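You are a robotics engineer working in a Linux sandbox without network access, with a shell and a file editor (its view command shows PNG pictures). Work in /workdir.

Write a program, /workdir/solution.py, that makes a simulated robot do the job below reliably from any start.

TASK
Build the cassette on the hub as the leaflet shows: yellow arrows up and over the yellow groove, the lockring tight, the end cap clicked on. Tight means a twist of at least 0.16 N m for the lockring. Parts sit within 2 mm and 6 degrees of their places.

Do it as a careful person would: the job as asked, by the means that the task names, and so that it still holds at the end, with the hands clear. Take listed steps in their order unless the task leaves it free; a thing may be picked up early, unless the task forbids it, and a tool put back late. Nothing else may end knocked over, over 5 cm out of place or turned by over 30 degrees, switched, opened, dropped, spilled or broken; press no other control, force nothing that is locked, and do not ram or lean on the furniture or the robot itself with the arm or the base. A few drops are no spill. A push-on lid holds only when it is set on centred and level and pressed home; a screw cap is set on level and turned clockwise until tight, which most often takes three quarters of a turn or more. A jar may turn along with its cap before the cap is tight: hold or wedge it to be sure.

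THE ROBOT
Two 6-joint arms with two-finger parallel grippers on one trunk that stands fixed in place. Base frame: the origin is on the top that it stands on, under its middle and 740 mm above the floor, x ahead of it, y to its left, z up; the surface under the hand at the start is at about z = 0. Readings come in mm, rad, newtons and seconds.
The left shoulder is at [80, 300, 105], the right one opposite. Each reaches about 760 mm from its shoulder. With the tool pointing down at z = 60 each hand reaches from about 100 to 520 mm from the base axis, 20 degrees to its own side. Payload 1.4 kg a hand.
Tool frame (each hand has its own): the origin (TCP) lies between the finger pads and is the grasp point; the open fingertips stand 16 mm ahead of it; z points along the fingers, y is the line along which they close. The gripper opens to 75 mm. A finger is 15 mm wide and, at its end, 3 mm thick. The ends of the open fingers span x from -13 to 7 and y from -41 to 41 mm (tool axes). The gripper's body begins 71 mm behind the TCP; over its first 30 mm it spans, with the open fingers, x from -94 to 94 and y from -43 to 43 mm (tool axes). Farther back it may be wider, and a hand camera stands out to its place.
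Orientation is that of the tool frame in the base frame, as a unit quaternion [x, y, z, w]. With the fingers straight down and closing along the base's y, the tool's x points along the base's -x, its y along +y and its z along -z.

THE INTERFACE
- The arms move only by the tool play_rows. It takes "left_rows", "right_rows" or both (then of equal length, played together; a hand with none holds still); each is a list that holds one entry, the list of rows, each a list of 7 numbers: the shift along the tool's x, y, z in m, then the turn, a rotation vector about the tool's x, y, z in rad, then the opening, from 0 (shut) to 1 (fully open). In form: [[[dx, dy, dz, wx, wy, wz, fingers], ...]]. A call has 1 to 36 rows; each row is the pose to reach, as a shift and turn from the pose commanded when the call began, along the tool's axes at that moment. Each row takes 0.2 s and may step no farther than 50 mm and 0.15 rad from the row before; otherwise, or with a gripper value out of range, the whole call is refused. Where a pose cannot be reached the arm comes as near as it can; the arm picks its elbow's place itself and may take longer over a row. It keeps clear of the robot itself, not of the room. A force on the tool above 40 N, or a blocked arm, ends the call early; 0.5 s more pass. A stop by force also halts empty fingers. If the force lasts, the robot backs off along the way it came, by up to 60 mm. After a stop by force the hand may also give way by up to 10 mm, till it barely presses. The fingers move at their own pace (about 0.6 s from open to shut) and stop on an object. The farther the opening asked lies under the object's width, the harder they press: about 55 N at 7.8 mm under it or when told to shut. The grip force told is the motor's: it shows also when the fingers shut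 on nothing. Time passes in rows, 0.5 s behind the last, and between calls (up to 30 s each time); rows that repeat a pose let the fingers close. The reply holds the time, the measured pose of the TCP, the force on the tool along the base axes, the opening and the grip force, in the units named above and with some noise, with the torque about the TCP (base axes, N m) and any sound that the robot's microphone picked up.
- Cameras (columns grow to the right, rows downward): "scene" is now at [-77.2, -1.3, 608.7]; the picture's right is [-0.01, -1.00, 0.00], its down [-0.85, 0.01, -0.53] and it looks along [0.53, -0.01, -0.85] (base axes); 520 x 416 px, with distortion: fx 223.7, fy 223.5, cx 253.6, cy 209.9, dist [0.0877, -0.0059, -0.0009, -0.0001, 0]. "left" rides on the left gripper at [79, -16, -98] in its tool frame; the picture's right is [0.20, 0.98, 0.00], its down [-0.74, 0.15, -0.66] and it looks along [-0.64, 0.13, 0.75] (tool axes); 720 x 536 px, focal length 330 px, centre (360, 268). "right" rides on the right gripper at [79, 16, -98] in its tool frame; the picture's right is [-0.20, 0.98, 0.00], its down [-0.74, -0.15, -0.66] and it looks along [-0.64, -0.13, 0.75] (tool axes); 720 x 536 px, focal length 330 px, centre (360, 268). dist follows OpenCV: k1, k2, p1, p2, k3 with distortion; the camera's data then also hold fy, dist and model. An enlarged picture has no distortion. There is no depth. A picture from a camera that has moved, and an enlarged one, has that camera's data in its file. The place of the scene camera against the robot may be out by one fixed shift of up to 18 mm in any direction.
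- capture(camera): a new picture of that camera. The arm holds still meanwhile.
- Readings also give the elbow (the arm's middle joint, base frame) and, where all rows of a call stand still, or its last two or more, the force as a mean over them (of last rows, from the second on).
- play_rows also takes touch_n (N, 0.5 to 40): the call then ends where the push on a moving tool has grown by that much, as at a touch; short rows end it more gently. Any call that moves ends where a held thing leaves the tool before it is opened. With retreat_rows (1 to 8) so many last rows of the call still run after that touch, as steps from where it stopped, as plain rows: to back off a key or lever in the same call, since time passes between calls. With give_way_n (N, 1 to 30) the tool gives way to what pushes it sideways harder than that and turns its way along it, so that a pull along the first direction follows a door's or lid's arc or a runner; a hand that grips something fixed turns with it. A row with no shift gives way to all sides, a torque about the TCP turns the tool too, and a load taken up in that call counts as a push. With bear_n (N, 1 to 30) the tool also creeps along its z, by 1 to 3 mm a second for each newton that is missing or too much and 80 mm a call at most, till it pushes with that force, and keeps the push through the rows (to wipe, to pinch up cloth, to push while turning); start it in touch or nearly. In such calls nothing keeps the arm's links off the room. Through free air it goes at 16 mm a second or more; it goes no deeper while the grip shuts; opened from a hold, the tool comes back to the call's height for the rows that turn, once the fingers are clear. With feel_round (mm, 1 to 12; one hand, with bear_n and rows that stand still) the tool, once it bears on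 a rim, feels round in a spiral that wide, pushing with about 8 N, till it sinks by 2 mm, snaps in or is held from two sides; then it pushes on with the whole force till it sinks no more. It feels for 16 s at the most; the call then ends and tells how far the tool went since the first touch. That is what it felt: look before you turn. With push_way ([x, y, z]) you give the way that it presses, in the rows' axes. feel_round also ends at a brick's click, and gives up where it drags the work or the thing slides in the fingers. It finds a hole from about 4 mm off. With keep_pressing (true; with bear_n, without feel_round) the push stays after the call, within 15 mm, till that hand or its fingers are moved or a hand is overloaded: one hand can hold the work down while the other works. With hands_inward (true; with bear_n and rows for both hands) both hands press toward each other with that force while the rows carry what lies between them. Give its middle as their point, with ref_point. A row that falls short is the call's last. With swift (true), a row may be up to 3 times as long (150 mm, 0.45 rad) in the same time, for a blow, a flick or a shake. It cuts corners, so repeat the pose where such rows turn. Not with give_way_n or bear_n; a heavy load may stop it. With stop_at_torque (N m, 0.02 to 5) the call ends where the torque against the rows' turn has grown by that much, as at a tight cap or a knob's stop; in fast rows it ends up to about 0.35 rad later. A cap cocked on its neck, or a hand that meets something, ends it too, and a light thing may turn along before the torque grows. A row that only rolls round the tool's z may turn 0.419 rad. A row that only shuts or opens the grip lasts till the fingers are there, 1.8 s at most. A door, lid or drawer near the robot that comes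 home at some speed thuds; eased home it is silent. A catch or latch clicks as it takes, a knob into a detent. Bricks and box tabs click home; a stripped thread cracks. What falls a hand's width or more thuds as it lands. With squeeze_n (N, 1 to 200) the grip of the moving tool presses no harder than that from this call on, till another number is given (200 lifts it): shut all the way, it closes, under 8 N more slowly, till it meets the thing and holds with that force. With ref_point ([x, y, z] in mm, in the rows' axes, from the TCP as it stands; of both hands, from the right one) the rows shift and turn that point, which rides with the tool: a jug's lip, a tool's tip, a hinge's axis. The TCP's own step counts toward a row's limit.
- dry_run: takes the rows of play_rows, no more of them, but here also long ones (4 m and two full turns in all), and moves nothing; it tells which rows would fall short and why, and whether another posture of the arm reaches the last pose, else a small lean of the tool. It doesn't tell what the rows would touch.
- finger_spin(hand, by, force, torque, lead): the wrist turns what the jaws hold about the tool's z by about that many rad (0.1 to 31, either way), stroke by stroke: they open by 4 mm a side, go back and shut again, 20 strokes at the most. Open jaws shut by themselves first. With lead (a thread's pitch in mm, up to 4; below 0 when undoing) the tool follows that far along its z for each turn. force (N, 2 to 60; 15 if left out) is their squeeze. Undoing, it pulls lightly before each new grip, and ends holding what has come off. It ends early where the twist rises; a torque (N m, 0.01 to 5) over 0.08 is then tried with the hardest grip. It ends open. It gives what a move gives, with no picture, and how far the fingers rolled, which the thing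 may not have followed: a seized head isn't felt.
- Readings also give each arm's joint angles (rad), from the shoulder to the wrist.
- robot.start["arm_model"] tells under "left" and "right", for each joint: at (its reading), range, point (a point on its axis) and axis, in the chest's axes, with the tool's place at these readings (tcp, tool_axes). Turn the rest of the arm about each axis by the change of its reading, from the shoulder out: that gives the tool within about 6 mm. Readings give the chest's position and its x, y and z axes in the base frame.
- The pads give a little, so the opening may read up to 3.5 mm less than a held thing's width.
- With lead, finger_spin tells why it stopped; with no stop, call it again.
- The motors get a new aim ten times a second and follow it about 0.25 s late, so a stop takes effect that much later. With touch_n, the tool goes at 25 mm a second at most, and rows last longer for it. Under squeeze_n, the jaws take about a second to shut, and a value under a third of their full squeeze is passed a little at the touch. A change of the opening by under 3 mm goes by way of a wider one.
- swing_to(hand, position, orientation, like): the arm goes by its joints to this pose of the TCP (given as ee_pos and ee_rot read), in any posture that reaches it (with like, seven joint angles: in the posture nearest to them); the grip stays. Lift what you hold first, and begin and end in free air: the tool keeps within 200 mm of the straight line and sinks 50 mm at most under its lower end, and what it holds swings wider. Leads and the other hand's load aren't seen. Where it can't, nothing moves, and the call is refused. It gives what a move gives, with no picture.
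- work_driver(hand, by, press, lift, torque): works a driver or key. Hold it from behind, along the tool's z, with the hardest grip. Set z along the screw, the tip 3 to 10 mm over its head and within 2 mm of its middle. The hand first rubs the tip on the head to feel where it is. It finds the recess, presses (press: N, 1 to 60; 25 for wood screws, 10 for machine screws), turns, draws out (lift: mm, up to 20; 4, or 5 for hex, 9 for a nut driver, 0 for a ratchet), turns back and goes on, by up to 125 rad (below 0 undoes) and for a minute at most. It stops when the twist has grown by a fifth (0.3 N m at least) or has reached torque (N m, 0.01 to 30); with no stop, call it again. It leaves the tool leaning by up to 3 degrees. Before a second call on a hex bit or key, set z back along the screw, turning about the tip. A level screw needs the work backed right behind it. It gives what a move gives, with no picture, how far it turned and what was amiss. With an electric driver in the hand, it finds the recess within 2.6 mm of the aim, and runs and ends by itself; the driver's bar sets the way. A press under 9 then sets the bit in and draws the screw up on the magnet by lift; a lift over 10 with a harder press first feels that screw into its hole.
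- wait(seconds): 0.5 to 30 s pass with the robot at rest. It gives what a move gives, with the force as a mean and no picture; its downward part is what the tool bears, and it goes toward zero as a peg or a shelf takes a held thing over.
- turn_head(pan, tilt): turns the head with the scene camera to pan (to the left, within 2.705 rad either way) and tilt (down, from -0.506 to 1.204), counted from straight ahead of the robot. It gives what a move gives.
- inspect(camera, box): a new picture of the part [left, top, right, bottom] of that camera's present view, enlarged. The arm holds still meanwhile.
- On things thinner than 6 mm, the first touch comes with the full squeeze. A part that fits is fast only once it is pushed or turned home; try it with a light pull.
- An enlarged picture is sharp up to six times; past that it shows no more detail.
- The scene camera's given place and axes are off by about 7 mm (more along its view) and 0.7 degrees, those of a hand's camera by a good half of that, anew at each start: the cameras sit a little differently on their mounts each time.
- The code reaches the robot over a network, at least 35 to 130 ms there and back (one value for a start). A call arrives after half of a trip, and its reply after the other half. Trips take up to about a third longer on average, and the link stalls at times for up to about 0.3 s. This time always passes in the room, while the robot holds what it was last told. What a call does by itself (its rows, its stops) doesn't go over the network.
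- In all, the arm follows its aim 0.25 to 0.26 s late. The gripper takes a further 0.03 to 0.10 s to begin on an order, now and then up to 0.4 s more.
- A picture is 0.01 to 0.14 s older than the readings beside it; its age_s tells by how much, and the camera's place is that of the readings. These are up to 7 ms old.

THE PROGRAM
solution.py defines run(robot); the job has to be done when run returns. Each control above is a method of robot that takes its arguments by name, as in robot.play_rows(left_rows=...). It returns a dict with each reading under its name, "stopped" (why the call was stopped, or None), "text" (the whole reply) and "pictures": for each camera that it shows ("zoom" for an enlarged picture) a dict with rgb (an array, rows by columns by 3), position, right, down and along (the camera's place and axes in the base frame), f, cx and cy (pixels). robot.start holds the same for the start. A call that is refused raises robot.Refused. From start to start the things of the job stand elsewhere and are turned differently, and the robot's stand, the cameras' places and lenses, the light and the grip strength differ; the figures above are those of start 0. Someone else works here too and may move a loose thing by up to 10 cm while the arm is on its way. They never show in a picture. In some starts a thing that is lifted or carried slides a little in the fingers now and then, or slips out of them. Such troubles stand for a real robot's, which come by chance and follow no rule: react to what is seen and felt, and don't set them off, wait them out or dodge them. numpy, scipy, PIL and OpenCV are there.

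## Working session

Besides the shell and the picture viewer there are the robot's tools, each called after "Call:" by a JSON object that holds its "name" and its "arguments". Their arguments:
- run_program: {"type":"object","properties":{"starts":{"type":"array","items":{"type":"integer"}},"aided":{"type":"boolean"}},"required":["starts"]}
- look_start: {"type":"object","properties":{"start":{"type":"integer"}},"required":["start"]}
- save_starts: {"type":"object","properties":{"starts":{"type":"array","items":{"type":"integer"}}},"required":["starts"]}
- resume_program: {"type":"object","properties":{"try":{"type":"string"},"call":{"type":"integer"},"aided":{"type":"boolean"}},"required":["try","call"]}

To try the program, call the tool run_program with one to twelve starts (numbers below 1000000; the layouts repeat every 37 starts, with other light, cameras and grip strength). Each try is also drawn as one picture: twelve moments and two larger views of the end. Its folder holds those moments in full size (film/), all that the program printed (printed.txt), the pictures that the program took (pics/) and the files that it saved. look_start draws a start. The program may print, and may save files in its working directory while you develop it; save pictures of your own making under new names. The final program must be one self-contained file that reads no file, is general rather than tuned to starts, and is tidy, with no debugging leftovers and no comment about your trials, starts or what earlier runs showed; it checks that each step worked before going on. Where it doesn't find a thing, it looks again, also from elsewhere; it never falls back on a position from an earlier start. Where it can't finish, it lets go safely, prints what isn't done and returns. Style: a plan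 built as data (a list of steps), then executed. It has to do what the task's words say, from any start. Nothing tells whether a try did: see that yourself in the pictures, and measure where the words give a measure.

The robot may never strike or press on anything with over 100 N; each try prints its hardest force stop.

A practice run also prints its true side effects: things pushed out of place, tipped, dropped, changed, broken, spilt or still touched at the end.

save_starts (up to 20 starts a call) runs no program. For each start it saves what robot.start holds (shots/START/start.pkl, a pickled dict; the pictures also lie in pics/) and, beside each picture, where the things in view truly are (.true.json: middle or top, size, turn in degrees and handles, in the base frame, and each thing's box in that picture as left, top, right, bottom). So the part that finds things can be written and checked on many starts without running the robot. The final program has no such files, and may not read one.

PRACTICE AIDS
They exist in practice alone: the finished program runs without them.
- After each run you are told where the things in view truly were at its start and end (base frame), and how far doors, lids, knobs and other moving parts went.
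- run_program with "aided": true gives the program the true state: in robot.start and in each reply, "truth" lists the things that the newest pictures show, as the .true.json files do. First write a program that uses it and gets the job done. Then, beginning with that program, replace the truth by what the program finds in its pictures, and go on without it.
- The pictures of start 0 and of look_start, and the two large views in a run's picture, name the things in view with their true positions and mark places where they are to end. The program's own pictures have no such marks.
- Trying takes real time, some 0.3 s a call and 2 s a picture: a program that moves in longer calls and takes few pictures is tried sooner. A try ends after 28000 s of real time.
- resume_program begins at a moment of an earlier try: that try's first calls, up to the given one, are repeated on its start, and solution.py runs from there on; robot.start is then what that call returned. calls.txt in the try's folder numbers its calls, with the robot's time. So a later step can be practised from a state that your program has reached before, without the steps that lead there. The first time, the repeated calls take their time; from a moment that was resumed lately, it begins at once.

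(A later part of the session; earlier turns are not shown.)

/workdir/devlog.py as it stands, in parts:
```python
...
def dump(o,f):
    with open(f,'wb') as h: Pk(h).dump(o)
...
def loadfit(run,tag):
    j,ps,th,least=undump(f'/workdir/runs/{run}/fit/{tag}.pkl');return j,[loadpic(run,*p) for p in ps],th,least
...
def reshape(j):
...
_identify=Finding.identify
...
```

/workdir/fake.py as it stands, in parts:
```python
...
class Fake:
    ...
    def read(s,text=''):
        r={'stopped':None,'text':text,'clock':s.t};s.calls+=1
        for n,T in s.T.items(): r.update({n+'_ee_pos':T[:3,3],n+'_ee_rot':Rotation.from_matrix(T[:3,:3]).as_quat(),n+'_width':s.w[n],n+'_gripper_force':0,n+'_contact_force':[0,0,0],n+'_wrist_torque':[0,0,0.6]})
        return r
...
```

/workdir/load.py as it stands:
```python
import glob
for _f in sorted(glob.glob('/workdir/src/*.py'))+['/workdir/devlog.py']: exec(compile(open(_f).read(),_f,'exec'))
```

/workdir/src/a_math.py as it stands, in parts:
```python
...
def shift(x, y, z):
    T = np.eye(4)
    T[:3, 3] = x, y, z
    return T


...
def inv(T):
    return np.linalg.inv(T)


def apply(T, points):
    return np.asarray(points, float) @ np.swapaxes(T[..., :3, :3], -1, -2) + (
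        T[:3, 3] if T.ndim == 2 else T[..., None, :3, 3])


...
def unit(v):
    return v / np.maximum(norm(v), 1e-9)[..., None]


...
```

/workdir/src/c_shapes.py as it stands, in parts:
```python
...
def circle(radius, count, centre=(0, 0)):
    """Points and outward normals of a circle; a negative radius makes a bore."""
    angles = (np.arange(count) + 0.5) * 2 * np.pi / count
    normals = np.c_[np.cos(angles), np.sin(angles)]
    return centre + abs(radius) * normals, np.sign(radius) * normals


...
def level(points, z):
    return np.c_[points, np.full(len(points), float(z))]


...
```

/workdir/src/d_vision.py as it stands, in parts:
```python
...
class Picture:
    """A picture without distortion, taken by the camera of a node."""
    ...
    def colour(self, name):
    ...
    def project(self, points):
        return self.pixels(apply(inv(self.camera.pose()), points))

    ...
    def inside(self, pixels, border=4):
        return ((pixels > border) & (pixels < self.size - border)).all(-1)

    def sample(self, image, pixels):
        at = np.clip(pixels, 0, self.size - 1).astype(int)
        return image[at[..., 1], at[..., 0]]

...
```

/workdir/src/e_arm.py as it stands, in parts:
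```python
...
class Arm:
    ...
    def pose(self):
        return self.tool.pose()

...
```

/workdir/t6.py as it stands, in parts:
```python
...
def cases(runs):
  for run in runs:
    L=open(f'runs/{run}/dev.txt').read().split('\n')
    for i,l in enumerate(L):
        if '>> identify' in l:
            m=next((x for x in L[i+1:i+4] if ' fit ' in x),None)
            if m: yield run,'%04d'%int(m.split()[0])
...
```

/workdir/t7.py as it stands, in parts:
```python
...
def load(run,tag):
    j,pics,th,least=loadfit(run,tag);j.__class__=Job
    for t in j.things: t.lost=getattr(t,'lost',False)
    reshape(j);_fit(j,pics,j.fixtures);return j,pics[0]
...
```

View /tmp/m.png

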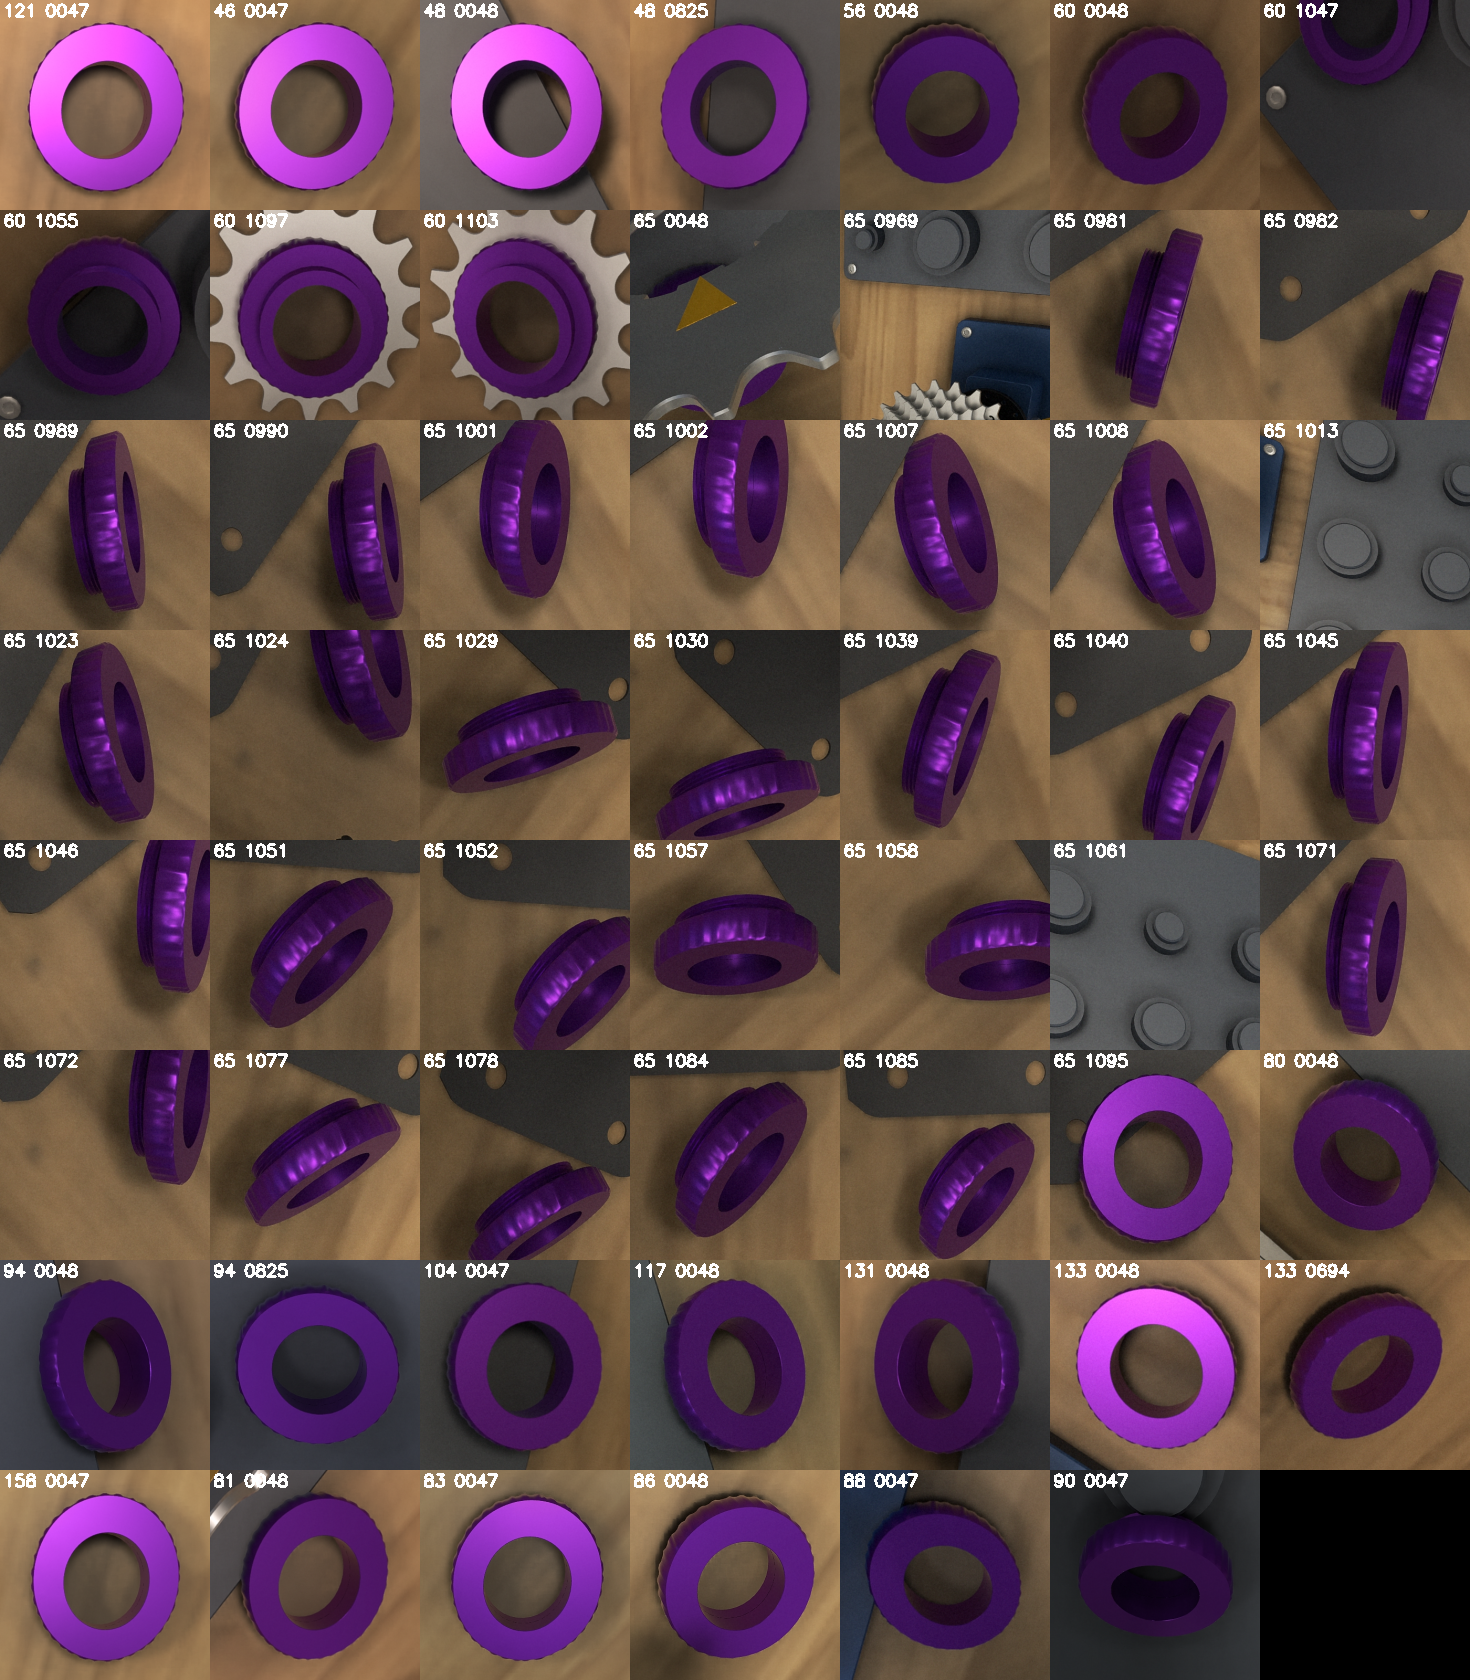

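```bash
cd /workdir && timeout 550 python t10.py lock 031_start60 031_start65 2>&1 | cut -c1-220
```

```text
031_start60 0048 up0.54 dn-0.23 tilt0.54 side-0.08 (array([ 395. , -457.7,   -0.3]), array([-0.  ,  0.01,  1.  ])) [(0.54, 0.01), (0.54, 0.01), (0.53, 0.01), (0.51, 0.02)]
031_start60 1047 up0.46 dn0.38 tilt0.40 side-0.10 (array([ 420.6, -384.3,    2.3]), array([ 0.01, -0.  ,  1.  ])) [(0.46, 0.05), (0.38, 0.08), (0.4, 0.2)]
031_start60 1055 up0.34 dn-0.30 tilt-0.19 side-0.06 (array([ 420.3, -384.4,    3.6]), array([ 0.01, -0.  ,  1.  ])) [(0.34, 0.09)]
031_start60 1097 up0.38 dn-0.34 tilt0.35 side-0.10 (array([ 148.6, -130.7,   -3.4]), array([0.  , 0.01, 1.  ])) [(0.38, 0.11)]
031_start60 1103 up0.38 dn0.36 tilt-0.24 side-0.10 (array([ 149.4, -130.6,   13. ]), array([-0.01,  0.02, -1.  ])) [(0.36, 0.03), (0.38, 0.08)]
031_start65 0048 up0.47 dn-0.06 tilt-0.03 side0.35 (array([ 433.3, -134. ,    4.4]), array([ 0., -0.,  1.])) [(0.47, 0.03)]
031_start65 0969 up-0.18 dn-0.18 tilt-0.12 side-0.09 lost []
031_start65 0981 up-0.11 dn-0.13 tilt-0.11 side-0.10 lost []
031_start65 0982 up-0.11 dn-0.10 tilt-0.12 side-0.07 lost []
031_start65 0989 up-0.12 dn-0.16 tilt-0.12 side-0.12 lost []
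031_start65 0990 up-0.13 dn-0.10 tilt-0.11 side-0.11 lost []
031_start65 1001 up-0.12 dn-0.14 tilt-0.12 side-0.11 lost []
031_start65 1002 up-0.15 dn-0.13 tilt-0.13 side-0.09 lost []
031_start65 1007 up-0.14 dn-0.14 tilt-0.10 side-0.10 lost []
031_start65 1008 up-0.13 dn-0.14 tilt-0.10 side-0.09 lost []
031_start65 1013 up-0.10 dn-0.12 tilt-0.13 side-0.09 lost []
031_start65 1023 up-0.12 dn-0.12 tilt-0.13 side-0.09 lost []
031_start65 1024 up-0.11 dn-0.08 tilt-0.11 side-0.07 lost []
031_start65 1029 up-0.12 dn-0.11 tilt-0.12 side-0.10 lost []
031_start65 1030 up-0.13 dn-0.11 tilt-0.09 side-0.11 lost []
031_start65 1039 up-0.14 dn-0.13 tilt-0.10 side-0.09 lost []
031_start65 1040 up-0.09 dn-0.12 tilt-0.11 side0.36 lost []
031_start65 1045 up-0.14 dn-0.11 tilt-0.14 side-0.07 lost []
031_start65 1046 up-0.10 dn-0.09 tilt-0.11 side-0.09 lost []
031_start65 1051 up-0.12 dn-0.13 tilt-0.12 side-0.09 lost []
031_start65 1052 up-0.09 dn-0.09 tilt-0.10 side-0.09 lost []
031_start65 1057 up-0.12 dn-0.12 tilt-0.11 side-0.12 lost []
031_start65 1058 up-0.11 dn-0.14 tilt-0.12 side-0.09 lost []
031_start65 1061 up-0.11 dn-0.08 tilt-0.10 side-0.10 lost []
031_start65 1071 up-0.11 dn-0.12 tilt-0.12 side-0.09 lost []
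031_start65 1072 up-0.10 dn-0.10 tilt-0.12 side-0.08 lost []
031_start65 1077 up-0.13 dn-0.14 tilt-0.12 side-0.11 lost []
031_start65 1078 up-0.11 dn-0.11 tilt-0.11 side0.42 (array([  46.4, -414.4,   24.9]), array([0.  , 1.  , 0.05])) [(0.42, 0.53)]
031_start65 1084 up-0.14 dn-0.11 tilt-0.15 side-0.09 lost []
031_start65 1085 up-0.15 dn-0.14 tilt-0.12 side0.36 lost []
031_start65 1095 up0.69 dn-0.25 tilt0.69 side-0.08 (array([  45.8, -409.8,    5.9]), array([ 0.02, -0.  ,  1.  ])) [(0.69, 0.02), (0.69, 0.02), (0.42, 0.07)]
```

```bash
cd /workdir && cat src/d_vision.py; sed -n 1,135p src/c_shapes.py
```

```text
# -------------------------------------------------------------------------------------- vision

def ramp(value, low, high):
    return np.clip((value - low) / (high - low), 0, 1).astype(np.float32)


def balance(rgb):
    """Gains that give the table's wood its usual colour, to take out a camera's colour cast."""
    pixels = cv2.blur(np.asarray(rgb), (5, 5)).reshape(-1, 3)[::7] + 4.0
    tint = -np.diff(np.log(pixels))
    warm = (tint.sum(1) > 0.42) & (pixels[:, 0] > 90)
    if warm.sum() < 100:
        return np.ones(3, np.float32)
    counts, *bins = np.histogram2d(*tint[warm].T, bins=40, range=[(-0.2, 1.0)] * 2)
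    peak = np.unravel_index(cv2.GaussianBlur(counts, (0, 0), 1.5).argmax(), counts.shape)
    wood = warm & (norm(tint - [bins[0][peak[0]], bins[1][peak[1]]]) < 0.1)
    return ((200, 158, 100) / np.median(pixels[wood], 0)).astype(np.float32)


class Picture:
    """A picture without distortion, taken by the camera of a node."""

    WAYS = 6

    def __init__(self, data, camera):
        self.camera, self.rgb = camera, np.asarray(data["rgb"])
        self.focal, self.centre = float(data["f"]), np.array([data["cx"], data["cy"]], float)
        self.size = np.array(self.rgb.shape[1::-1])
        self.tone = cv2.GaussianBlur(np.sqrt(self.rgb.astype(np.float32) + 4), (0, 0), 0.9)
        dx, dy = (cv2.Sobel(self.tone, cv2.CV_32F, *way, scale=1 / 8) for way in ((1, 0), (0, 1)))
        xx, xy, yy = (dx * dx).sum(2), (dx * dy).sum(2), (dy * dy).sum(2)
        self.grain = float(np.sqrt(np.percentile(xx[::4, ::4], 40))) + 0.015
        angles = np.arange(self.WAYS) * np.pi / self.WAYS
        across = [np.sqrt(np.abs(c * c * xx + 2 * c * s * xy + s * s * yy))
                  for c, s in zip(np.cos(angles).tolist(), np.sin(angles).tolist())]
        self.edges = []
        for k in range(self.WAYS):
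            clear = np.maximum(across[k] - 1.5 * across[k - self.WAYS // 2] - 2 * self.grain, 0)
            self.edges.append(clear / (clear + 0.2))
        self.maps = {}

    def colour(self, name):
        if name not in self.maps:
            r, g, b = np.log(cv2.GaussianBlur(self.rgb * self.camera.gains, (0, 0), 0.8) + 8).transpose(2, 0, 1)
            glare = self.rgb[..., :2].min(2).astype(np.float32)
            self.maps[name] = {
                "red": lambda: ramp(r - np.maximum(g, b), 0.45, 0.8),
                "blue": lambda: ramp(b - r, 0.3, 0.55) * ramp(g - r, 0, 0.15),
                "purple": lambda: ramp(np.minimum(r, b) - g, 0.15, 0.4),
                "yellow": lambda: ramp(g - b, 0.7, 1.0) * ramp(r - g, 0.75, 0.55),
                "gold": lambda: np.maximum(self.colour("yellow"), ramp(glare, 220, 232) * ramp(glare - self.rgb[..., 2], 30, 50)),
                "grey": lambda: ramp(r - b, 0.4, 0.2) * ramp(g, 5.2, 4.9),
                "white": lambda: ramp(r - b, 0.45, 0.3) * ramp(g, 4.9, 5.15),
                "black": lambda: ramp(g, 4.9, 3.4),
            }[name]()
        return self.maps[name]

    def pixels(self, points):
        """Image places of points that are given in the camera's frame."""
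        return points[..., :2] / np.maximum(points[..., 2:], 1) * self.focal + self.centre

    def project(self, points):
        return self.pixels(apply(inv(self.camera.pose()), points))

    def ground(self, pixels, z):
        """Where the lines of sight through pixels meet a level."""
        eye = self.camera.pose()
        ways = np.insert((pixels - self.centre) / self.focal, 2, 1, axis=-1) @ eye[:3, :3].T
        return eye[:3, 3] + ways * (z - eye[2, 3]) / np.minimum(ways[..., 2:], -1e-3)

    def way(self, normals):
        """Which of the edge maps holds edges with these normals."""
        return np.round(np.arctan2(normals[..., 1], normals[..., 0]) / np.pi * self.WAYS).astype(int) % self.WAYS

    def inside(self, pixels, border=4):
        return ((pixels > border) & (pixels < self.size - border)).all(-1)

    def sample(self, image, pixels):
        at = np.clip(pixels, 0, self.size - 1).astype(int)
        return image[at[..., 1], at[..., 0]]

    def flow(self, view, points):
        """How the pixels of a thing's points move with a small motion of the thing."""
        seen = apply(view, points)
        depth = np.maximum(seen[:, 2], 1)[:, None, None]
        lens = np.concatenate([np.tile(np.eye(2), (len(seen), 1, 1)), -seen[:, :2, None] / depth], 2)
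        shifts = self.focal / depth * lens @ view[:3, :3]
        return np.concatenate([shifts, np.cross(points[:, None], shifts)], 2)

    def match(self, pixels, normals, scale):
        """How far along its normal the likeliest edge lies from each pixel, and its weight."""
        steps = np.arange(-2.5 * scale - 2, 2.5 * scale + 2.01, 0.5)
        line = pixels[:, None] + steps[:, None] * normals[:, None] - 0.5
        tone = sum(cv2.remap(self.tone, (line + k * (normals[:, ::-1] * [-1, 1])[:, None]).astype(np.float32),
                             None, cv2.INTER_LINEAR, borderMode=cv2.BORDER_REPLICATE) for k in (-1.5, 0, 1.5)) / 3
        slope = norm(tone[:, 2:] - tone[:, :-2])
        before, here, after = slope[:, :-2], slope[:, 1:-1], slope[:, 2:]
        places = steps[2:-2] + 0.25 * np.clip((before - after) / np.minimum(before - 2 * here + after, -1e-6), -2, 2)
        strength = np.where((here > before) & (here >= after), np.maximum(here - 2 * self.grain, 0), 0)
        best = np.arange(len(pixels)), (strength * np.exp(-0.5 * (places / scale) ** 2)).argmax(1)
        miss, strength = places[best], strength[best]
        return miss, strength / (strength + 0.15) / (1 + (miss / scale) ** 2) ** 2


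class Thing(Node):
    """Something with a shape. A sprocket is unread until its arrow has been seen."""

    def __init__(self, belief, name, shape, parent, value, sigma):
        super().__init__(belief, parent, value, sigma)
        self.name, self.shape, self.lost, self.unread = name, shape, False, bool(shape.teeth)

    def turn_over(self, sigma):
        """Supposes that a sprocket lies the other way up."""
        self.put(self.parent, self.value @ shift(0, 0, 2 * self.shape.height - SHEET) @ rx(180), sigma)


class Sight:
    """The visible edges of one thing in one picture."""

    def __init__(self, picture, thing, hidden):
        self.picture, self.thing = picture, thing
        self.slip = np.zeros(6)
        view, pose = self.view(), thing.pose()
        eye = picture.camera.pose()[:3, 3]
        edge_on = bool(thing.shape.teeth) * ramp(abs(unit(inv(view)[:3, 3])[2]), 0.28, 0.14)
        self.slack = thing.shape.slack + edge_on * spread((3, 3, 0), (0, 0, 6))

        def visible(points):
            seen = apply(view, points)
            return picture.inside(picture.pixels(seen)) & (seen[:, 2] > 20) & ~hidden(apply(pose, points), eye, thing)

        points, tangents, outward = thing.shape.outline(inv(view)[:3, 3])
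        keep = visible(points)
        self.points = points[keep]
        shifts = picture.flow(view, self.points)[..., :3]
        normals = unit(np.einsum("nij,nj->ni", shifts, tangents[keep]))[:, ::-1] * [1, -1]
        self.normals = normals * np.sign(np.einsum("ni,nij,nj->n", normals, shifts, outward[keep]) + 1e-9)[:, None]
        self.spots = [(colour, spots[visible(spots)], wanted) for colour, spots, wanted in thing.shape.spots]

    def view(self):
        return inv(self.picture.camera.pose()) @ self.thing.pose() @ frame(self.slip[:3], self.slip[3:])

    def evidence(self, scale):
        """Normal equations for the thing's pose against the camera. Edges may all look a little
        too wide, and each picture may be off as a whole by its slack, most of all from a sprocket's edge."""
        view = self.view()
        miss, weight = self.picture.match(self.picture.pixels(apply(view, self.points)), self.normals, scale)
        self.quality = float(weight.mean())
        law = np.c_[np.einsum("ni,nij->nj", self.normals, self.picture.flow(view, self.points)), np.ones(len(miss))]
        weight = weight / scale ** 2
        H, b = law.T @ (law * weight[:, None]), law.T @ (weight * miss)
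        share = H[:6, 6] / (H[6, 6] + 1 / 0.4 ** 2)
        H, b = H[:6, :6] - np.outer(share, H[6, :6]), b[:6] - share * b[6]
        damp = np.linalg.inv(np.eye(6) + H * self.slack ** 2)
        return damp @ H, damp @ (b + H @ self.slip)


def search(belief, sights, random):
    """Looks for the best match of edges and colours among all likely errors, coarse to fine."""
    laws = np.vstack([sight.thing.against(sight.picture.camera) for sight in sights])
    values, vectors = np.linalg.eigh(laws @ belief.cover @ laws.T)
    kept = values > 1e-12
    root, lift = vectors[:, kept] * np.sqrt(values[kept]), belief.cover @ laws.T @ (vectors[:, kept] / np.sqrt(values[kept]))
    groups, across = [], []
    for k, sight in enumerate(sights):
        picture, view = sight.picture, sight.view()
        some = random.permutation(len(sight.points))[:150]
        normals = sight.normals[some]
        ways = picture.way(normals)
        sets = [(way, sight.points[some][ways == way], 1.0) for way in range(picture.WAYS)]
        for key, points, sign in sets + [(colour, spots, 1.0 if wanted else -1.0) for colour, spots, wanted in sight.spots]:
            if len(points):
                flow = picture.flow(view, points) @ root[6 * k:6 * k + 6]
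                groups.append((picture, key, picture.pixels(apply(view, points)), flow, sign))
        across.append(np.einsum("ni,nij->nj", normals, picture.flow(view, sight.points[some]) @ root[6 * k:6 * k + 6]))
    across = np.vstack(across)
    _, reach, axes = np.linalg.svd(across / np.sqrt(len(across)), full_matrices=False)
    if reach[0] < 1.5:
        return np.zeros(len(lift))
    axes, reach = axes[reach > 0.4], reach[reach > 0.4]
    groups = [(*group[:3], (group[3] @ axes.T).astype(np.float32), group[4]) for group in groups]
    tries = random.normal(size=(3000, len(reach))) * random.uniform(0.5, 1.6, (3000, 1))
    for scale in np.geomspace(max(reach[0] / 2.5, 2), 1.5, max(2, round(np.log2(reach[0])))):
        maps, width = {}, (2 * round(scale / 2) + 1,) * 2
        for picture, key, *_ in groups:
            if (picture, key) not in maps:
                image = picture.colour(key) if isinstance(key, str) else cv2.dilate(picture.edges[key], np.ones(width))
                maps[picture, key] = cv2.blur(cv2.blur(image, width), width)
        for _ in range(3):
            score = -0.5 * norm(tries) ** 2
            for picture, key, pixels, flow, sign in groups:
                moved = pixels + (tries.astype(np.float32) @ flow.reshape(-1, len(reach)).T).reshape(len(tries), -1, 2)
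                score += 0.7 * sign * picture.sample(maps[picture, key], moved).sum(1)
            best = tries[np.argsort(-score)[:40]]
            jitter = random.normal(size=(760, len(reach))) * np.minimum(0.6, scale / reach) * random.uniform(0.2, 1, (760, 1))
            tries = np.vstack([best, np.tile(best, (19, 1)) + jitter])
    return lift @ axes.T @ best[0]


def refine(belief, pictures, things, hidden, random):
    """Corrects the belief with what the pictures show of the things. Returns for each thing the
    share of its edges that were found."""
    def sights():
        found = [Sight(picture, thing, hidden) for picture in pictures for thing in things]
        return [sight for sight in found if len(sight.points) >= 12]

    seen = sights()
    if not seen:
        return {thing: 0.0 for thing in things}
    total = search(belief, seen, random)
    belief.nudge(total)
    seen, same = sights() or seen, np.eye(len(total))
    laws = [sight.thing.against(sight.picture.camera) for sight in seen]
    for scale in (3.0, 3.0, 2.2, 2.2, 1.6, 1.3, 1.3, 1.3):
        equations = [sight.evidence(scale) for sight in seen]
        H = sum(law.T @ part @ law for law, (part, _) in zip(laws, equations))
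        b = sum(law.T @ part for law, (_, part) in zip(laws, equations))
        cover = np.linalg.solve(same + belief.cover @ H, belief.cover)
        step = cover @ (b + H @ total) - total
        for sight, law, (H, b) in zip(seen, laws, equations):
            sight.slip = sight.slack ** 2 * (b - H @ law @ step)
        belief.nudge(step)
        total = total + step
    belief.cover = (cover + cover.T) / 2
    return {thing: max([sight.quality for sight in seen if sight.thing is thing], default=0.0) for thing in things}


class Tracing:
    """The edges in a picture that no known thing accounts for, near a point. Sprockets and spacers
    that lie anyhow are matched against them."""

    def __init__(self, picture, point, covered, sights, floor):
        self.picture, self.maps, self.floor = picture, {}, floor
        self.zoom = picture.focal / norm(point - picture.camera.pose()[:3, 3])
        self.edges = [edges * ~covered for edges in picture.edges]
        for sight in sights:
            for pixel, normal in zip(picture.pixels(apply(sight.view(), sight.points)), sight.normals):
                ends = [tuple(map(int, pixel + k * self.zoom * normal[::-1] * [-1, 1])) for k in (-2, 2)]
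                for way in picture.way(normal) + np.arange(-1, 2):
                    cv2.line(self.edges[way % picture.WAYS], *ends, 0, round(2 + self.zoom))

    def plausible(self, shape, poses):
        """Whether poses show the part's face and let it rest on the bench or on something low."""
        normals, middles = poses[..., :3, 2], poses[..., :3, 3]
        facing = np.abs((normals * unit(self.picture.camera.pose()[:3, 3] - middles)).sum(-1))
        lowest = middles[..., 2] - shape.radius * norm(normals[..., :2]) - self.floor
        return (facing > 0.45) & (lowest > -8) & (lowest < 40)

    def rate(self, line, poses, mm):
        """How well a line in the plane of each pose lies on edges, give or take some mm."""
        picture, (points, normals) = self.picture, line
        if mm not in self.maps:
            near, wide = ((2 * round(width / 2) + 1,) * 2 for width in (max(mm * self.zoom, 2), (3 * mm + 6) * self.zoom))
            maps = [cv2.blur(cv2.dilate(edges, np.ones(near)), near) for edges in self.edges]
            self.maps[mm] = np.array([image - 0.6 * cv2.blur(image, wide) for image in maps])
        pixels = picture.project(apply(poses, level(points, 0)))
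        along = picture.project(apply(poses, level(points + normals[:, ::-1] * [-1, 1], 0))) - pixels
        at = np.clip(pixels, 0, picture.size - 1).astype(int)
        return (self.maps[mm][picture.way(along[..., ::-1] * [1, -1]), at[..., 1], at[..., 0]] * picture.inside(pixels)).mean(-1)


def trace(tracing, shape, seed, random):
    """The score and the pose of the best match of a sprocket or a spacer near a seed pose."""
    rim = shape.walls[0][:2] if shape.teeth else circle(shape.radius, 40)
    some = random.permutation(len(rim[0]))[:70]
    line = [np.vstack([outer[some], inner]) for outer, inner in zip(rim, circle(BORE, 30))]
    best = np.array([seed @ shift(0, 0, shape.height), shift(*seed[:3, 3])] * 15)
    sight = unit(tracing.picture.camera.pose()[:3, 3] - seed[:3, 3])
    for mm, amount in ((4, 1), (4, 0.7), (2.5, 0.5), (2.5, 0.35), (1.2, 0.2), (1.2, 0.12), (1.2, 0.07)):
        tries = np.tile(best, (20, 1, 1))
        noise = amount * random.uniform(0.2, 1, (len(tries), 1)) * random.normal(size=(len(tries), 7))
        tries[:, :3, 3] += 3 * noise[:, :3] + 25 * noise[:, 6:] * sight
        tries[:, :3, :3] = tries[:, :3, :3] @ Rotation.from_rotvec(0.35 * noise[:, 3:6]).as_matrix()
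        tries = np.vstack([best, tries])
        scores = tracing.rate(line, tries, mm) * tracing.plausible(shape, tries) - 0.06 * norm(tries[:, 2, :2])
        best = tries[np.argsort(-scores)[:30]]
    return scores.max(), best[0] @ shift(0, 0, -shape.height)


# -------------------------------------------------------------------------------------- shapes

def circle(radius, count, centre=(0, 0)):
    """Points and outward normals of a circle; a negative radius makes a bore."""
    angles = (np.arange(count) + 0.5) * 2 * np.pi / count
    normals = np.c_[np.cos(angles), np.sin(angles)]
    return centre + abs(radius) * normals, np.sign(radius) * normals


def polyline(corners, step):
    """Points and normals along a line that has the material on its left."""
    corners = np.asarray(corners, float)
    points, normals = [], []
    for a, b in zip(corners, corners[1:]):
        count = max(1, round(norm(b - a) / step))
        points += [a + (b - a) * (k + 0.5) / count for k in range(count)]
        normals += [unit(b - a)[::-1] * [1, -1]] * count
    return np.array(points), np.array(normals)


def rectangle(x, y, step, corner=8.0):
    points, normals = polyline([(-x, -y), (x, -y), (x, y), (-x, y), (-x, -y)], step)
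    straight = (np.abs(points) < [x - corner, y - corner]).any(1)
    return points[straight], normals[straight]


def around(line, angles):
    """Copies of a line, turned about the origin."""
    turns = rz(np.asarray(angles))[:, :2, :2]
    return tuple(np.concatenate(part @ np.swapaxes(turns, 1, 2)) for part in line)


def level(points, z):
    return np.c_[points, np.full(len(points), float(z))]


def box(low, high):
    """A box as a list of planes (outward normal, distance)."""
    return np.c_[np.vstack([np.eye(3), -np.eye(3)]), np.r_[high, -np.asarray(low, float)]]


def behind_rings(points, eye, rings):
    """Which points are hidden by upright hollow cylinders (x, y, inner, outer, bottom, top)."""
    x, y, inner, outer, bottom, top = np.asarray(rings, float).T[..., None]
    way = eye - points
    climb = np.where(np.abs(way[:, 2]) < 1e-6, 1e-6, way[:, 2])
    a, b = (bottom + 0.2 - points[:, 2]) / climb, (top - 0.2 - points[:, 2]) / climb
    first, last = np.maximum(np.minimum(a, b), 0.5 / norm(way)), np.minimum(np.maximum(a, b), 1)
    dx, dy = points[:, 0] - x, points[:, 1] - y
    nearest = np.clip(-(dx * way[:, 0] + dy * way[:, 1]) / (norm(way[:, :2]) ** 2 + 1e-9), first, last)
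    radii = [np.hypot(dx + t * way[:, 0], dy + t * way[:, 1]) for t in (nearest, first, last)]
    return ((first < last) & (radii[0] < outer - 0.2) & (np.maximum(*radii[1:]) > inner + 0.2)).any(0)


def behind_planes(points, eye, planes):
    """Which points are hidden by a convex body."""
    outside = points @ planes[:, :3].T - planes[:, 3]
    rate = (eye - points) @ planes[:, :3].T
    cut = -outside / np.where(np.abs(rate) < 1e-9, 1e-9, rate)
    return np.where(rate < 0, cut, 0).max(1).clip(0) < np.where(rate >= 0, cut, 1).min(1).clip(None, 1)


def behind_balls(points, eye, centres, radii):
    way = eye - points
    part = np.clip(((centres[:, None] - points) * way).sum(-1) / norm(way) ** 2, 0, 1)
    return (norm(points + part[..., None] * way - centres[:, None]) < radii[:, None]).any(0)


class Shape:
    """A thing's upright walls, the rings that it fills and its coloured spots. Its bulk, which the
    arms keep clear of, is a list of blocks: (middle, half size, radius added in x and y)."""

    teeth, threaded = 0, False

    def __init__(self, slack=(0.06, 0.1)):
        self.walls, self.rings, self.spots, self.bulk, self.screen = [], [], [], [], None
        self.slack = spread(*slack)

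    def wall(self, line, bottom, top, foot=True):
        self.walls.append((*line, bottom, top, foot))
        return self

    def tube(self, outer, bottom, top, inner=0.0, centre=(0, 0), foot=True, step=2.5):
        self.rings.append((*centre, inner or -1, outer, bottom, top))
        if inner:
            self.wall(circle(-inner, round(6.3 * inner / step), centre), bottom, top, foot)
        return self.wall(circle(outer, max(10, round(6.3 * outer / step)), centre), bottom, top, foot)

    def block(self, bottom, top, radius=0.0, centre=(0, 0), half=(0, 0)):
        self.bulk.append((*centre, (bottom + top) / 2, *half, (top - bottom) / 2, radius))
        return self

    def spot(self, colour, points, z, wanted=True):
        self.spots.append((colour, level(points, z), wanted))
        return self

    def outline(self, eye):
        """Points on the edges that face the eye, with their tangents and outward normals."""
        found = []
        for points, normals, bottom, top, foot in self.walls:
            facing = ((eye[:2] - points) * normals).sum(1)
            along = level(normals[:, ::-1] * [-1, 1], 0)
            for z, open_to_eye, wanted in ((top, eye[2] > top, True), (bottom, eye[2] < bottom, foot)):
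                seen = wanted & (open_to_eye | (facing > 0))
                found.append(np.hstack([level(points, z), along, level(normals, 0)])[seen])
        for x, y, _, radius, bottom, top in self.rings:
            away = eye[:2] - (x, y)
            if top - bottom > 4.5 and norm(away) > 1.5 * radius:
                half = np.degrees(np.arccos(radius / norm(away)))
                for out in around([unit(away)[None]], [-half, half])[0]:
                    found.append([[*((x, y) + radius * out), z, 0, 0, 1, *out, 0]
                                  for z in np.linspace(bottom + 1.5, top - 1.5, min(6, round((top - bottom) / 2.5)))])
        found = np.vstack(found)
        tall = [ring for ring in self.rings if ring[5] - ring[4] > 4.5]
        if tall:
            found = found[~behind_rings(found[:, :3], eye, tall)]
        return found[:, :3], found[:, 3:6], found[:, 6:]


class FingerShape(Shape):
    """The edges of the open fingers as the hand's own camera sees them."""

    INNER = [(-8.7, 38.25, 13.6), (-14.3, 37.65, 5.0), (-19.3, 37.85, -0.3), (-27.2, 38.3, -9.4)]
    OUTER = [(5.1, 42.5, 3.0), (5.25, 44.85, -10.8), (5.3, 46.9, -16.9), (5.3, 54.5, -34.6)]

    def __init__(self):
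        super().__init__((0.1, 0.05))
        edges = []
        for corners, out in ((np.array(self.INNER), -1), (np.array(self.OUTER), 1)):
            edges += [[*(a + (b - a) * t), *unit(b - a), 0, out, 0]
                      for a, b in zip(corners, corners[1:]) for t in np.linspace(0.1, 0.9, 6)]
        self.edges = np.vstack([edges, np.array(edges) * np.tile([1, -1, 1], 3)])
        self.spots = [("black", self.edges[::2, :3] + k * self.edges[::2, 6:], k < 0) for k in (-1.2, 1.5)]
```

```bash
cd /workdir && cat > t23.py <<'E'
exec(open('t6.py').read().split("if __name__")[0])
import glob
runs=[r[5:] for r in sorted(sum((glob.glob(f'runs/{k}_start*') for k in ('027','029','030','031','032')),[]))]
out=[]
for run,tag in cases(runs):
    if run=='031_start65' and tag not in('1095','0048'): continue
    j,pics,th,least=loadfit(run,tag);part=th[0];p=pics[0]
    if part.name!='lockring': continue
    j.__class__=Job;reshape(j)
    for t in j.things: t.lost=getattr(t,'lost',False)
    j.picture=lambda *a:p;part.lost=True
    arm=next(a for a in j.arms if a.camera is p.camera)
    _identify(j,arm,part,shift(*part.pose()[:3,3]))
    if part.lost: print(run,tag,'lost');continue
    out.append((run,tag,p.rgb,p.data,p.camera.gains,inv(p.camera.pose())@part.pose(),part.pose(),p.grain,j.quality[part]))
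    print(run,tag,part.pose()[:3,2].round(2),flush=True)
pickle.dump(out,open('/tmp/lock.pkl','wb'))
E
timeout 560 python t23.py 2>&1 | tail -60 | cut -c1-100
```

```text
027_start44 0048 [0.02 0.   1.  ]
027_start47 0047 [0.   0.01 1.  ]
027_start51 0047 [0.09 0.   1.  ]
027_start53 0048 [0.44 0.02 0.9 ]
027_start59 0048 [ 0. -0.  1.]
027_start67 0047 [0. 0. 1.]
029_start41 0048 [-0.01 -0.    1.  ]
029_start41 0057 [-0.01 -0.    1.  ]
029_start43 0048 [0.32 0.   0.95]
029_start49 0048 [-0. -0.  1.]
029_start57 0047 [0.46 0.01 0.89]
029_start58 0047 [-0.28  0.17  0.95]
029_start84 0047 [0. 0. 1.]
030_start45 0052 [-0.01 -0.    1.  ]
030_start50 0048 [-0.01  0.    1.  ]
030_start52 0052 [-0.    0.01  1.  ]
030_start52 0745 lost
030_start52 0746 [0.01 0.   1.  ]
030_start68 0048 [-0.  0.  1.]
030_start78 0048 [-0.01  0.    1.  ]
030_start96 0048 [0. 0. 1.]
031_start121 0047 [0. 0. 1.]
031_start46 0047 [ 0. -0.  1.]
031_start48 0048 [0.   0.01 1.  ]
031_start48 0825 [0.01 0.   1.  ]
031_start56 0048 [-0.01  0.    1.  ]
031_start60 0048 [-0.    0.01  1.  ]
031_start60 1047 [ 0.01 -0.    1.  ]
031_start60 1055 [ 0.01 -0.    1.  ]
031_start60 1097 [0.   0.01 1.  ]
031_start60 1103 [-0.01  0.02 -1.  ]
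031_start65 0048 [ 0. -0.  1.]
031_start65 1095 [ 0.02 -0.    1.  ]
031_start80 0048 [ 0.33 -0.01  0.94]
031_start94 0048 [0.47 0.01 0.88]
031_start94 0825 [ 0.01 -0.    1.  ]
032_start104 0047 [-0.    0.01  1.  ]
032_start117 0048 [0.32 0.   0.95]
032_start131 0048 [0.46 0.   0.89]
032_start133 0048 [0.01 0.   1.  ]
032_start133 0694 [ 0. -0.  1.]
032_start158 0047 [-0.    0.01  1.  ]
032_start81 0048 [ 0.09 -0.    1.  ]
032_start83 0047 [0. 0. 1.]
032_start86 0048 [-0.  0.  1.]
032_start88 0047 [0.08 0.01 1.  ]
032_start90 0047 [0.44 0.02 0.9 ]
```

```bash
cd /workdir && cat > t24.py <<'E'
exec(open('load.py').read())
class C: pass
for run,tag,rgb,data,gains,view,pose,grain,q in pickle.load(open('/tmp/lock.pkl','rb')):
    c=C();c.gains=gains;c.pose=lambda:pose@inv(view);p=Picture(dict(data,rgb=rgb),c)
    eye=unit(inv(view)[:3,3]);z=12*(eye[2]>0)
    lines=np.array([level(circle(r,72)[0],z) for r in np.arange(12.8,18.1,0.2)])
    px=p.project(apply(pose,lines));ok=p.inside(px).all(0)&(p.sample(p.colour('purple'),px)>0.5).all(0)
    t=cv2.GaussianBlur(p.tone.sum(2),(0,0),1.0);s=p.sample(t,px)[:,ok]
    if not ok.any(): print(run,tag,'none');continue
    s=(s+np.roll(s,1,1)+np.roll(s,-1,1))/3
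    k=4;bend=np.abs(s[:-2*k]+s[2*k:]-2*s[k:-k]).max(0)
    print(run,tag,'cos %.2f q %.2f grain %.3f n %d'%(eye[2],q,grain,ok.sum()),'bend',np.percentile(bend,[25,50,70,85]).round(2))
E
python t24.py
```

```text
027_start44 0048 none
027_start47 0047 cos 0.99 q 0.09 grain 0.036 n 72 bend [0.09 0.12 0.15 0.18]
027_start51 0047 cos 0.93 q 0.10 grain 0.039 n 72 bend [0.12 0.15 0.18 0.2 ]
027_start53 0048 cos 0.72 q 0.13 grain 0.037 n 72 bend [0.17 0.2  0.23 0.25]
027_start59 0048 cos 0.96 q 0.13 grain 0.048 n 72 bend [0.16 0.2  0.25 0.31]
027_start67 0047 cos 0.97 q 0.14 grain 0.039 n 72 bend [0.18 0.21 0.25 0.29]
029_start41 0048 cos 0.86 q 0.16 grain 0.064 n 72 bend [0.36 0.46 0.54 0.61]
029_start41 0057 cos 0.80 q 0.13 grain 0.060 n 72 bend [0.4  0.49 0.57 0.67]
029_start43 0048 cos 0.88 q 0.15 grain 0.047 n 72 bend [0.27 0.33 0.38 0.43]
029_start49 0048 cos 0.99 q 0.09 grain 0.038 n 72 bend [0.13 0.16 0.19 0.22]
029_start57 0047 cos 0.68 q 0.13 grain 0.037 n 72 bend [0.17 0.22 0.26 0.29]
029_start58 0047 cos 0.93 q 0.13 grain 0.047 n 72 bend [0.29 0.34 0.44 0.53]
029_start84 0047 cos 0.95 q 0.12 grain 0.037 n 72 bend [0.13 0.15 0.18 0.2 ]
030_start45 0052 cos 0.99 q 0.11 grain 0.043 n 72 bend [0.21 0.25 0.29 0.34]
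030_start50 0048 cos 0.90 q 0.13 grain 0.060 n 72 bend [0.39 0.49 0.59 0.68]
030_start52 0052 cos 0.98 q 0.08 grain 0.039 n 72 bend [0.18 0.23 0.27 0.3 ]
030_start52 0746 cos 0.98 q 0.00 grain 0.047 n 72 bend [0.2  0.23 0.28 0.31]
030_start68 0048 cos 0.97 q 0.11 grain 0.038 n 72 bend [0.16 0.19 0.22 0.28]
030_start78 0048 cos 0.78 q 0.15 grain 0.039 n 72 bend [0.12 0.15 0.18 0.2 ]
030_start96 0048 cos 0.96 q 0.11 grain 0.047 n 72 bend [0.14 0.19 0.24 0.32]
031_start121 0047 cos 0.99 q 0.10 grain 0.034 n 72 bend [0.06 0.09 0.13 0.18]
031_start46 0047 cos 0.98 q 0.12 grain 0.035 n 72 bend [0.1  0.12 0.14 0.16]
031_start48 0048 cos 0.99 q 0.14 grain 0.036 n 72 bend [0.1  0.12 0.15 0.18]
031_start48 0825 cos 0.98 q 0.08 grain 0.038 n 72 bend [0.16 0.2  0.23 0.28]
031_start56 0048 cos 0.90 q 0.15 grain 0.042 n 72 bend [0.21 0.28 0.32 0.35]
031_start60 0048 cos 0.86 q 0.17 grain 0.052 n 72 bend [0.34 0.42 0.46 0.53]
031_start60 1047 cos 0.96 q 0.10 grain 0.055 n 39 bend [1.56 2.01 2.21 7.25]
031_start60 1055 cos 0.94 q 0.09 grain 0.056 n 50 bend [1.03 1.3  2.61 4.75]
031_start60 1097 cos 0.96 q 0.14 grain 0.050 n 72 bend [ 1.71  4.23  8.58 12.06]
031_start60 1103 cos -0.93 q 0.12 grain 0.049 n 49 bend [1.62 5.89 7.25 8.73]
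031_start65 0048 none
031_start65 1095 cos 0.97 q 0.09 grain 0.063 n 72 bend [0.34 0.43 0.49 0.55]
031_start80 0048 cos 0.81 q 0.12 grain 0.063 n 72 bend [0.43 0.56 0.63 0.7 ]
031_start94 0048 cos 0.76 q 0.12 grain 0.034 n 72 bend [0.14 0.18 0.21 0.25]
031_start94 0825 cos 0.95 q 0.11 grain 0.034 n 72 bend [0.15 0.17 0.2  0.22]
032_start104 0047 cos 0.94 q 0.10 grain 0.049 n 72 bend [0.27 0.33 0.4  0.44]
032_start117 0048 cos 0.82 q 0.12 grain 0.055 n 72 bend [0.38 0.44 0.56 0.63]
032_start131 0048 cos 0.81 q 0.11 grain 0.048 n 72 bend [0.26 0.33 0.4  0.47]
032_start133 0048 cos 0.97 q 0.07 grain 0.057 n 72 bend [0.24 0.31 0.36 0.42]
032_start133 0694 cos 0.73 q 0.18 grain 0.060 n 72 bend [0.38 0.48 0.57 0.64]
032_start158 0047 cos 0.99 q 0.08 grain 0.034 n 72 bend [0.09 0.11 0.13 0.15]
032_start81 0048 cos 0.92 q 0.07 grain 0.035 n 72 bend [0.12 0.15 0.17 0.2 ]
032_start83 0047 cos 0.97 q 0.12 grain 0.034 n 72 bend [0.14 0.16 0.18 0.22]
032_start86 0048 cos 0.87 q 0.16 grain 0.042 n 72 bend [0.21 0.24 0.29 0.33]
032_start88 0047 cos 0.90 q 0.09 grain 0.060 n 72 bend [0.42 0.51 0.6  0.64]
032_start90 0047 cos 0.60 q 0.12 grain 0.033 n 72 bend [0.13 0.15 0.18 0.19]
```

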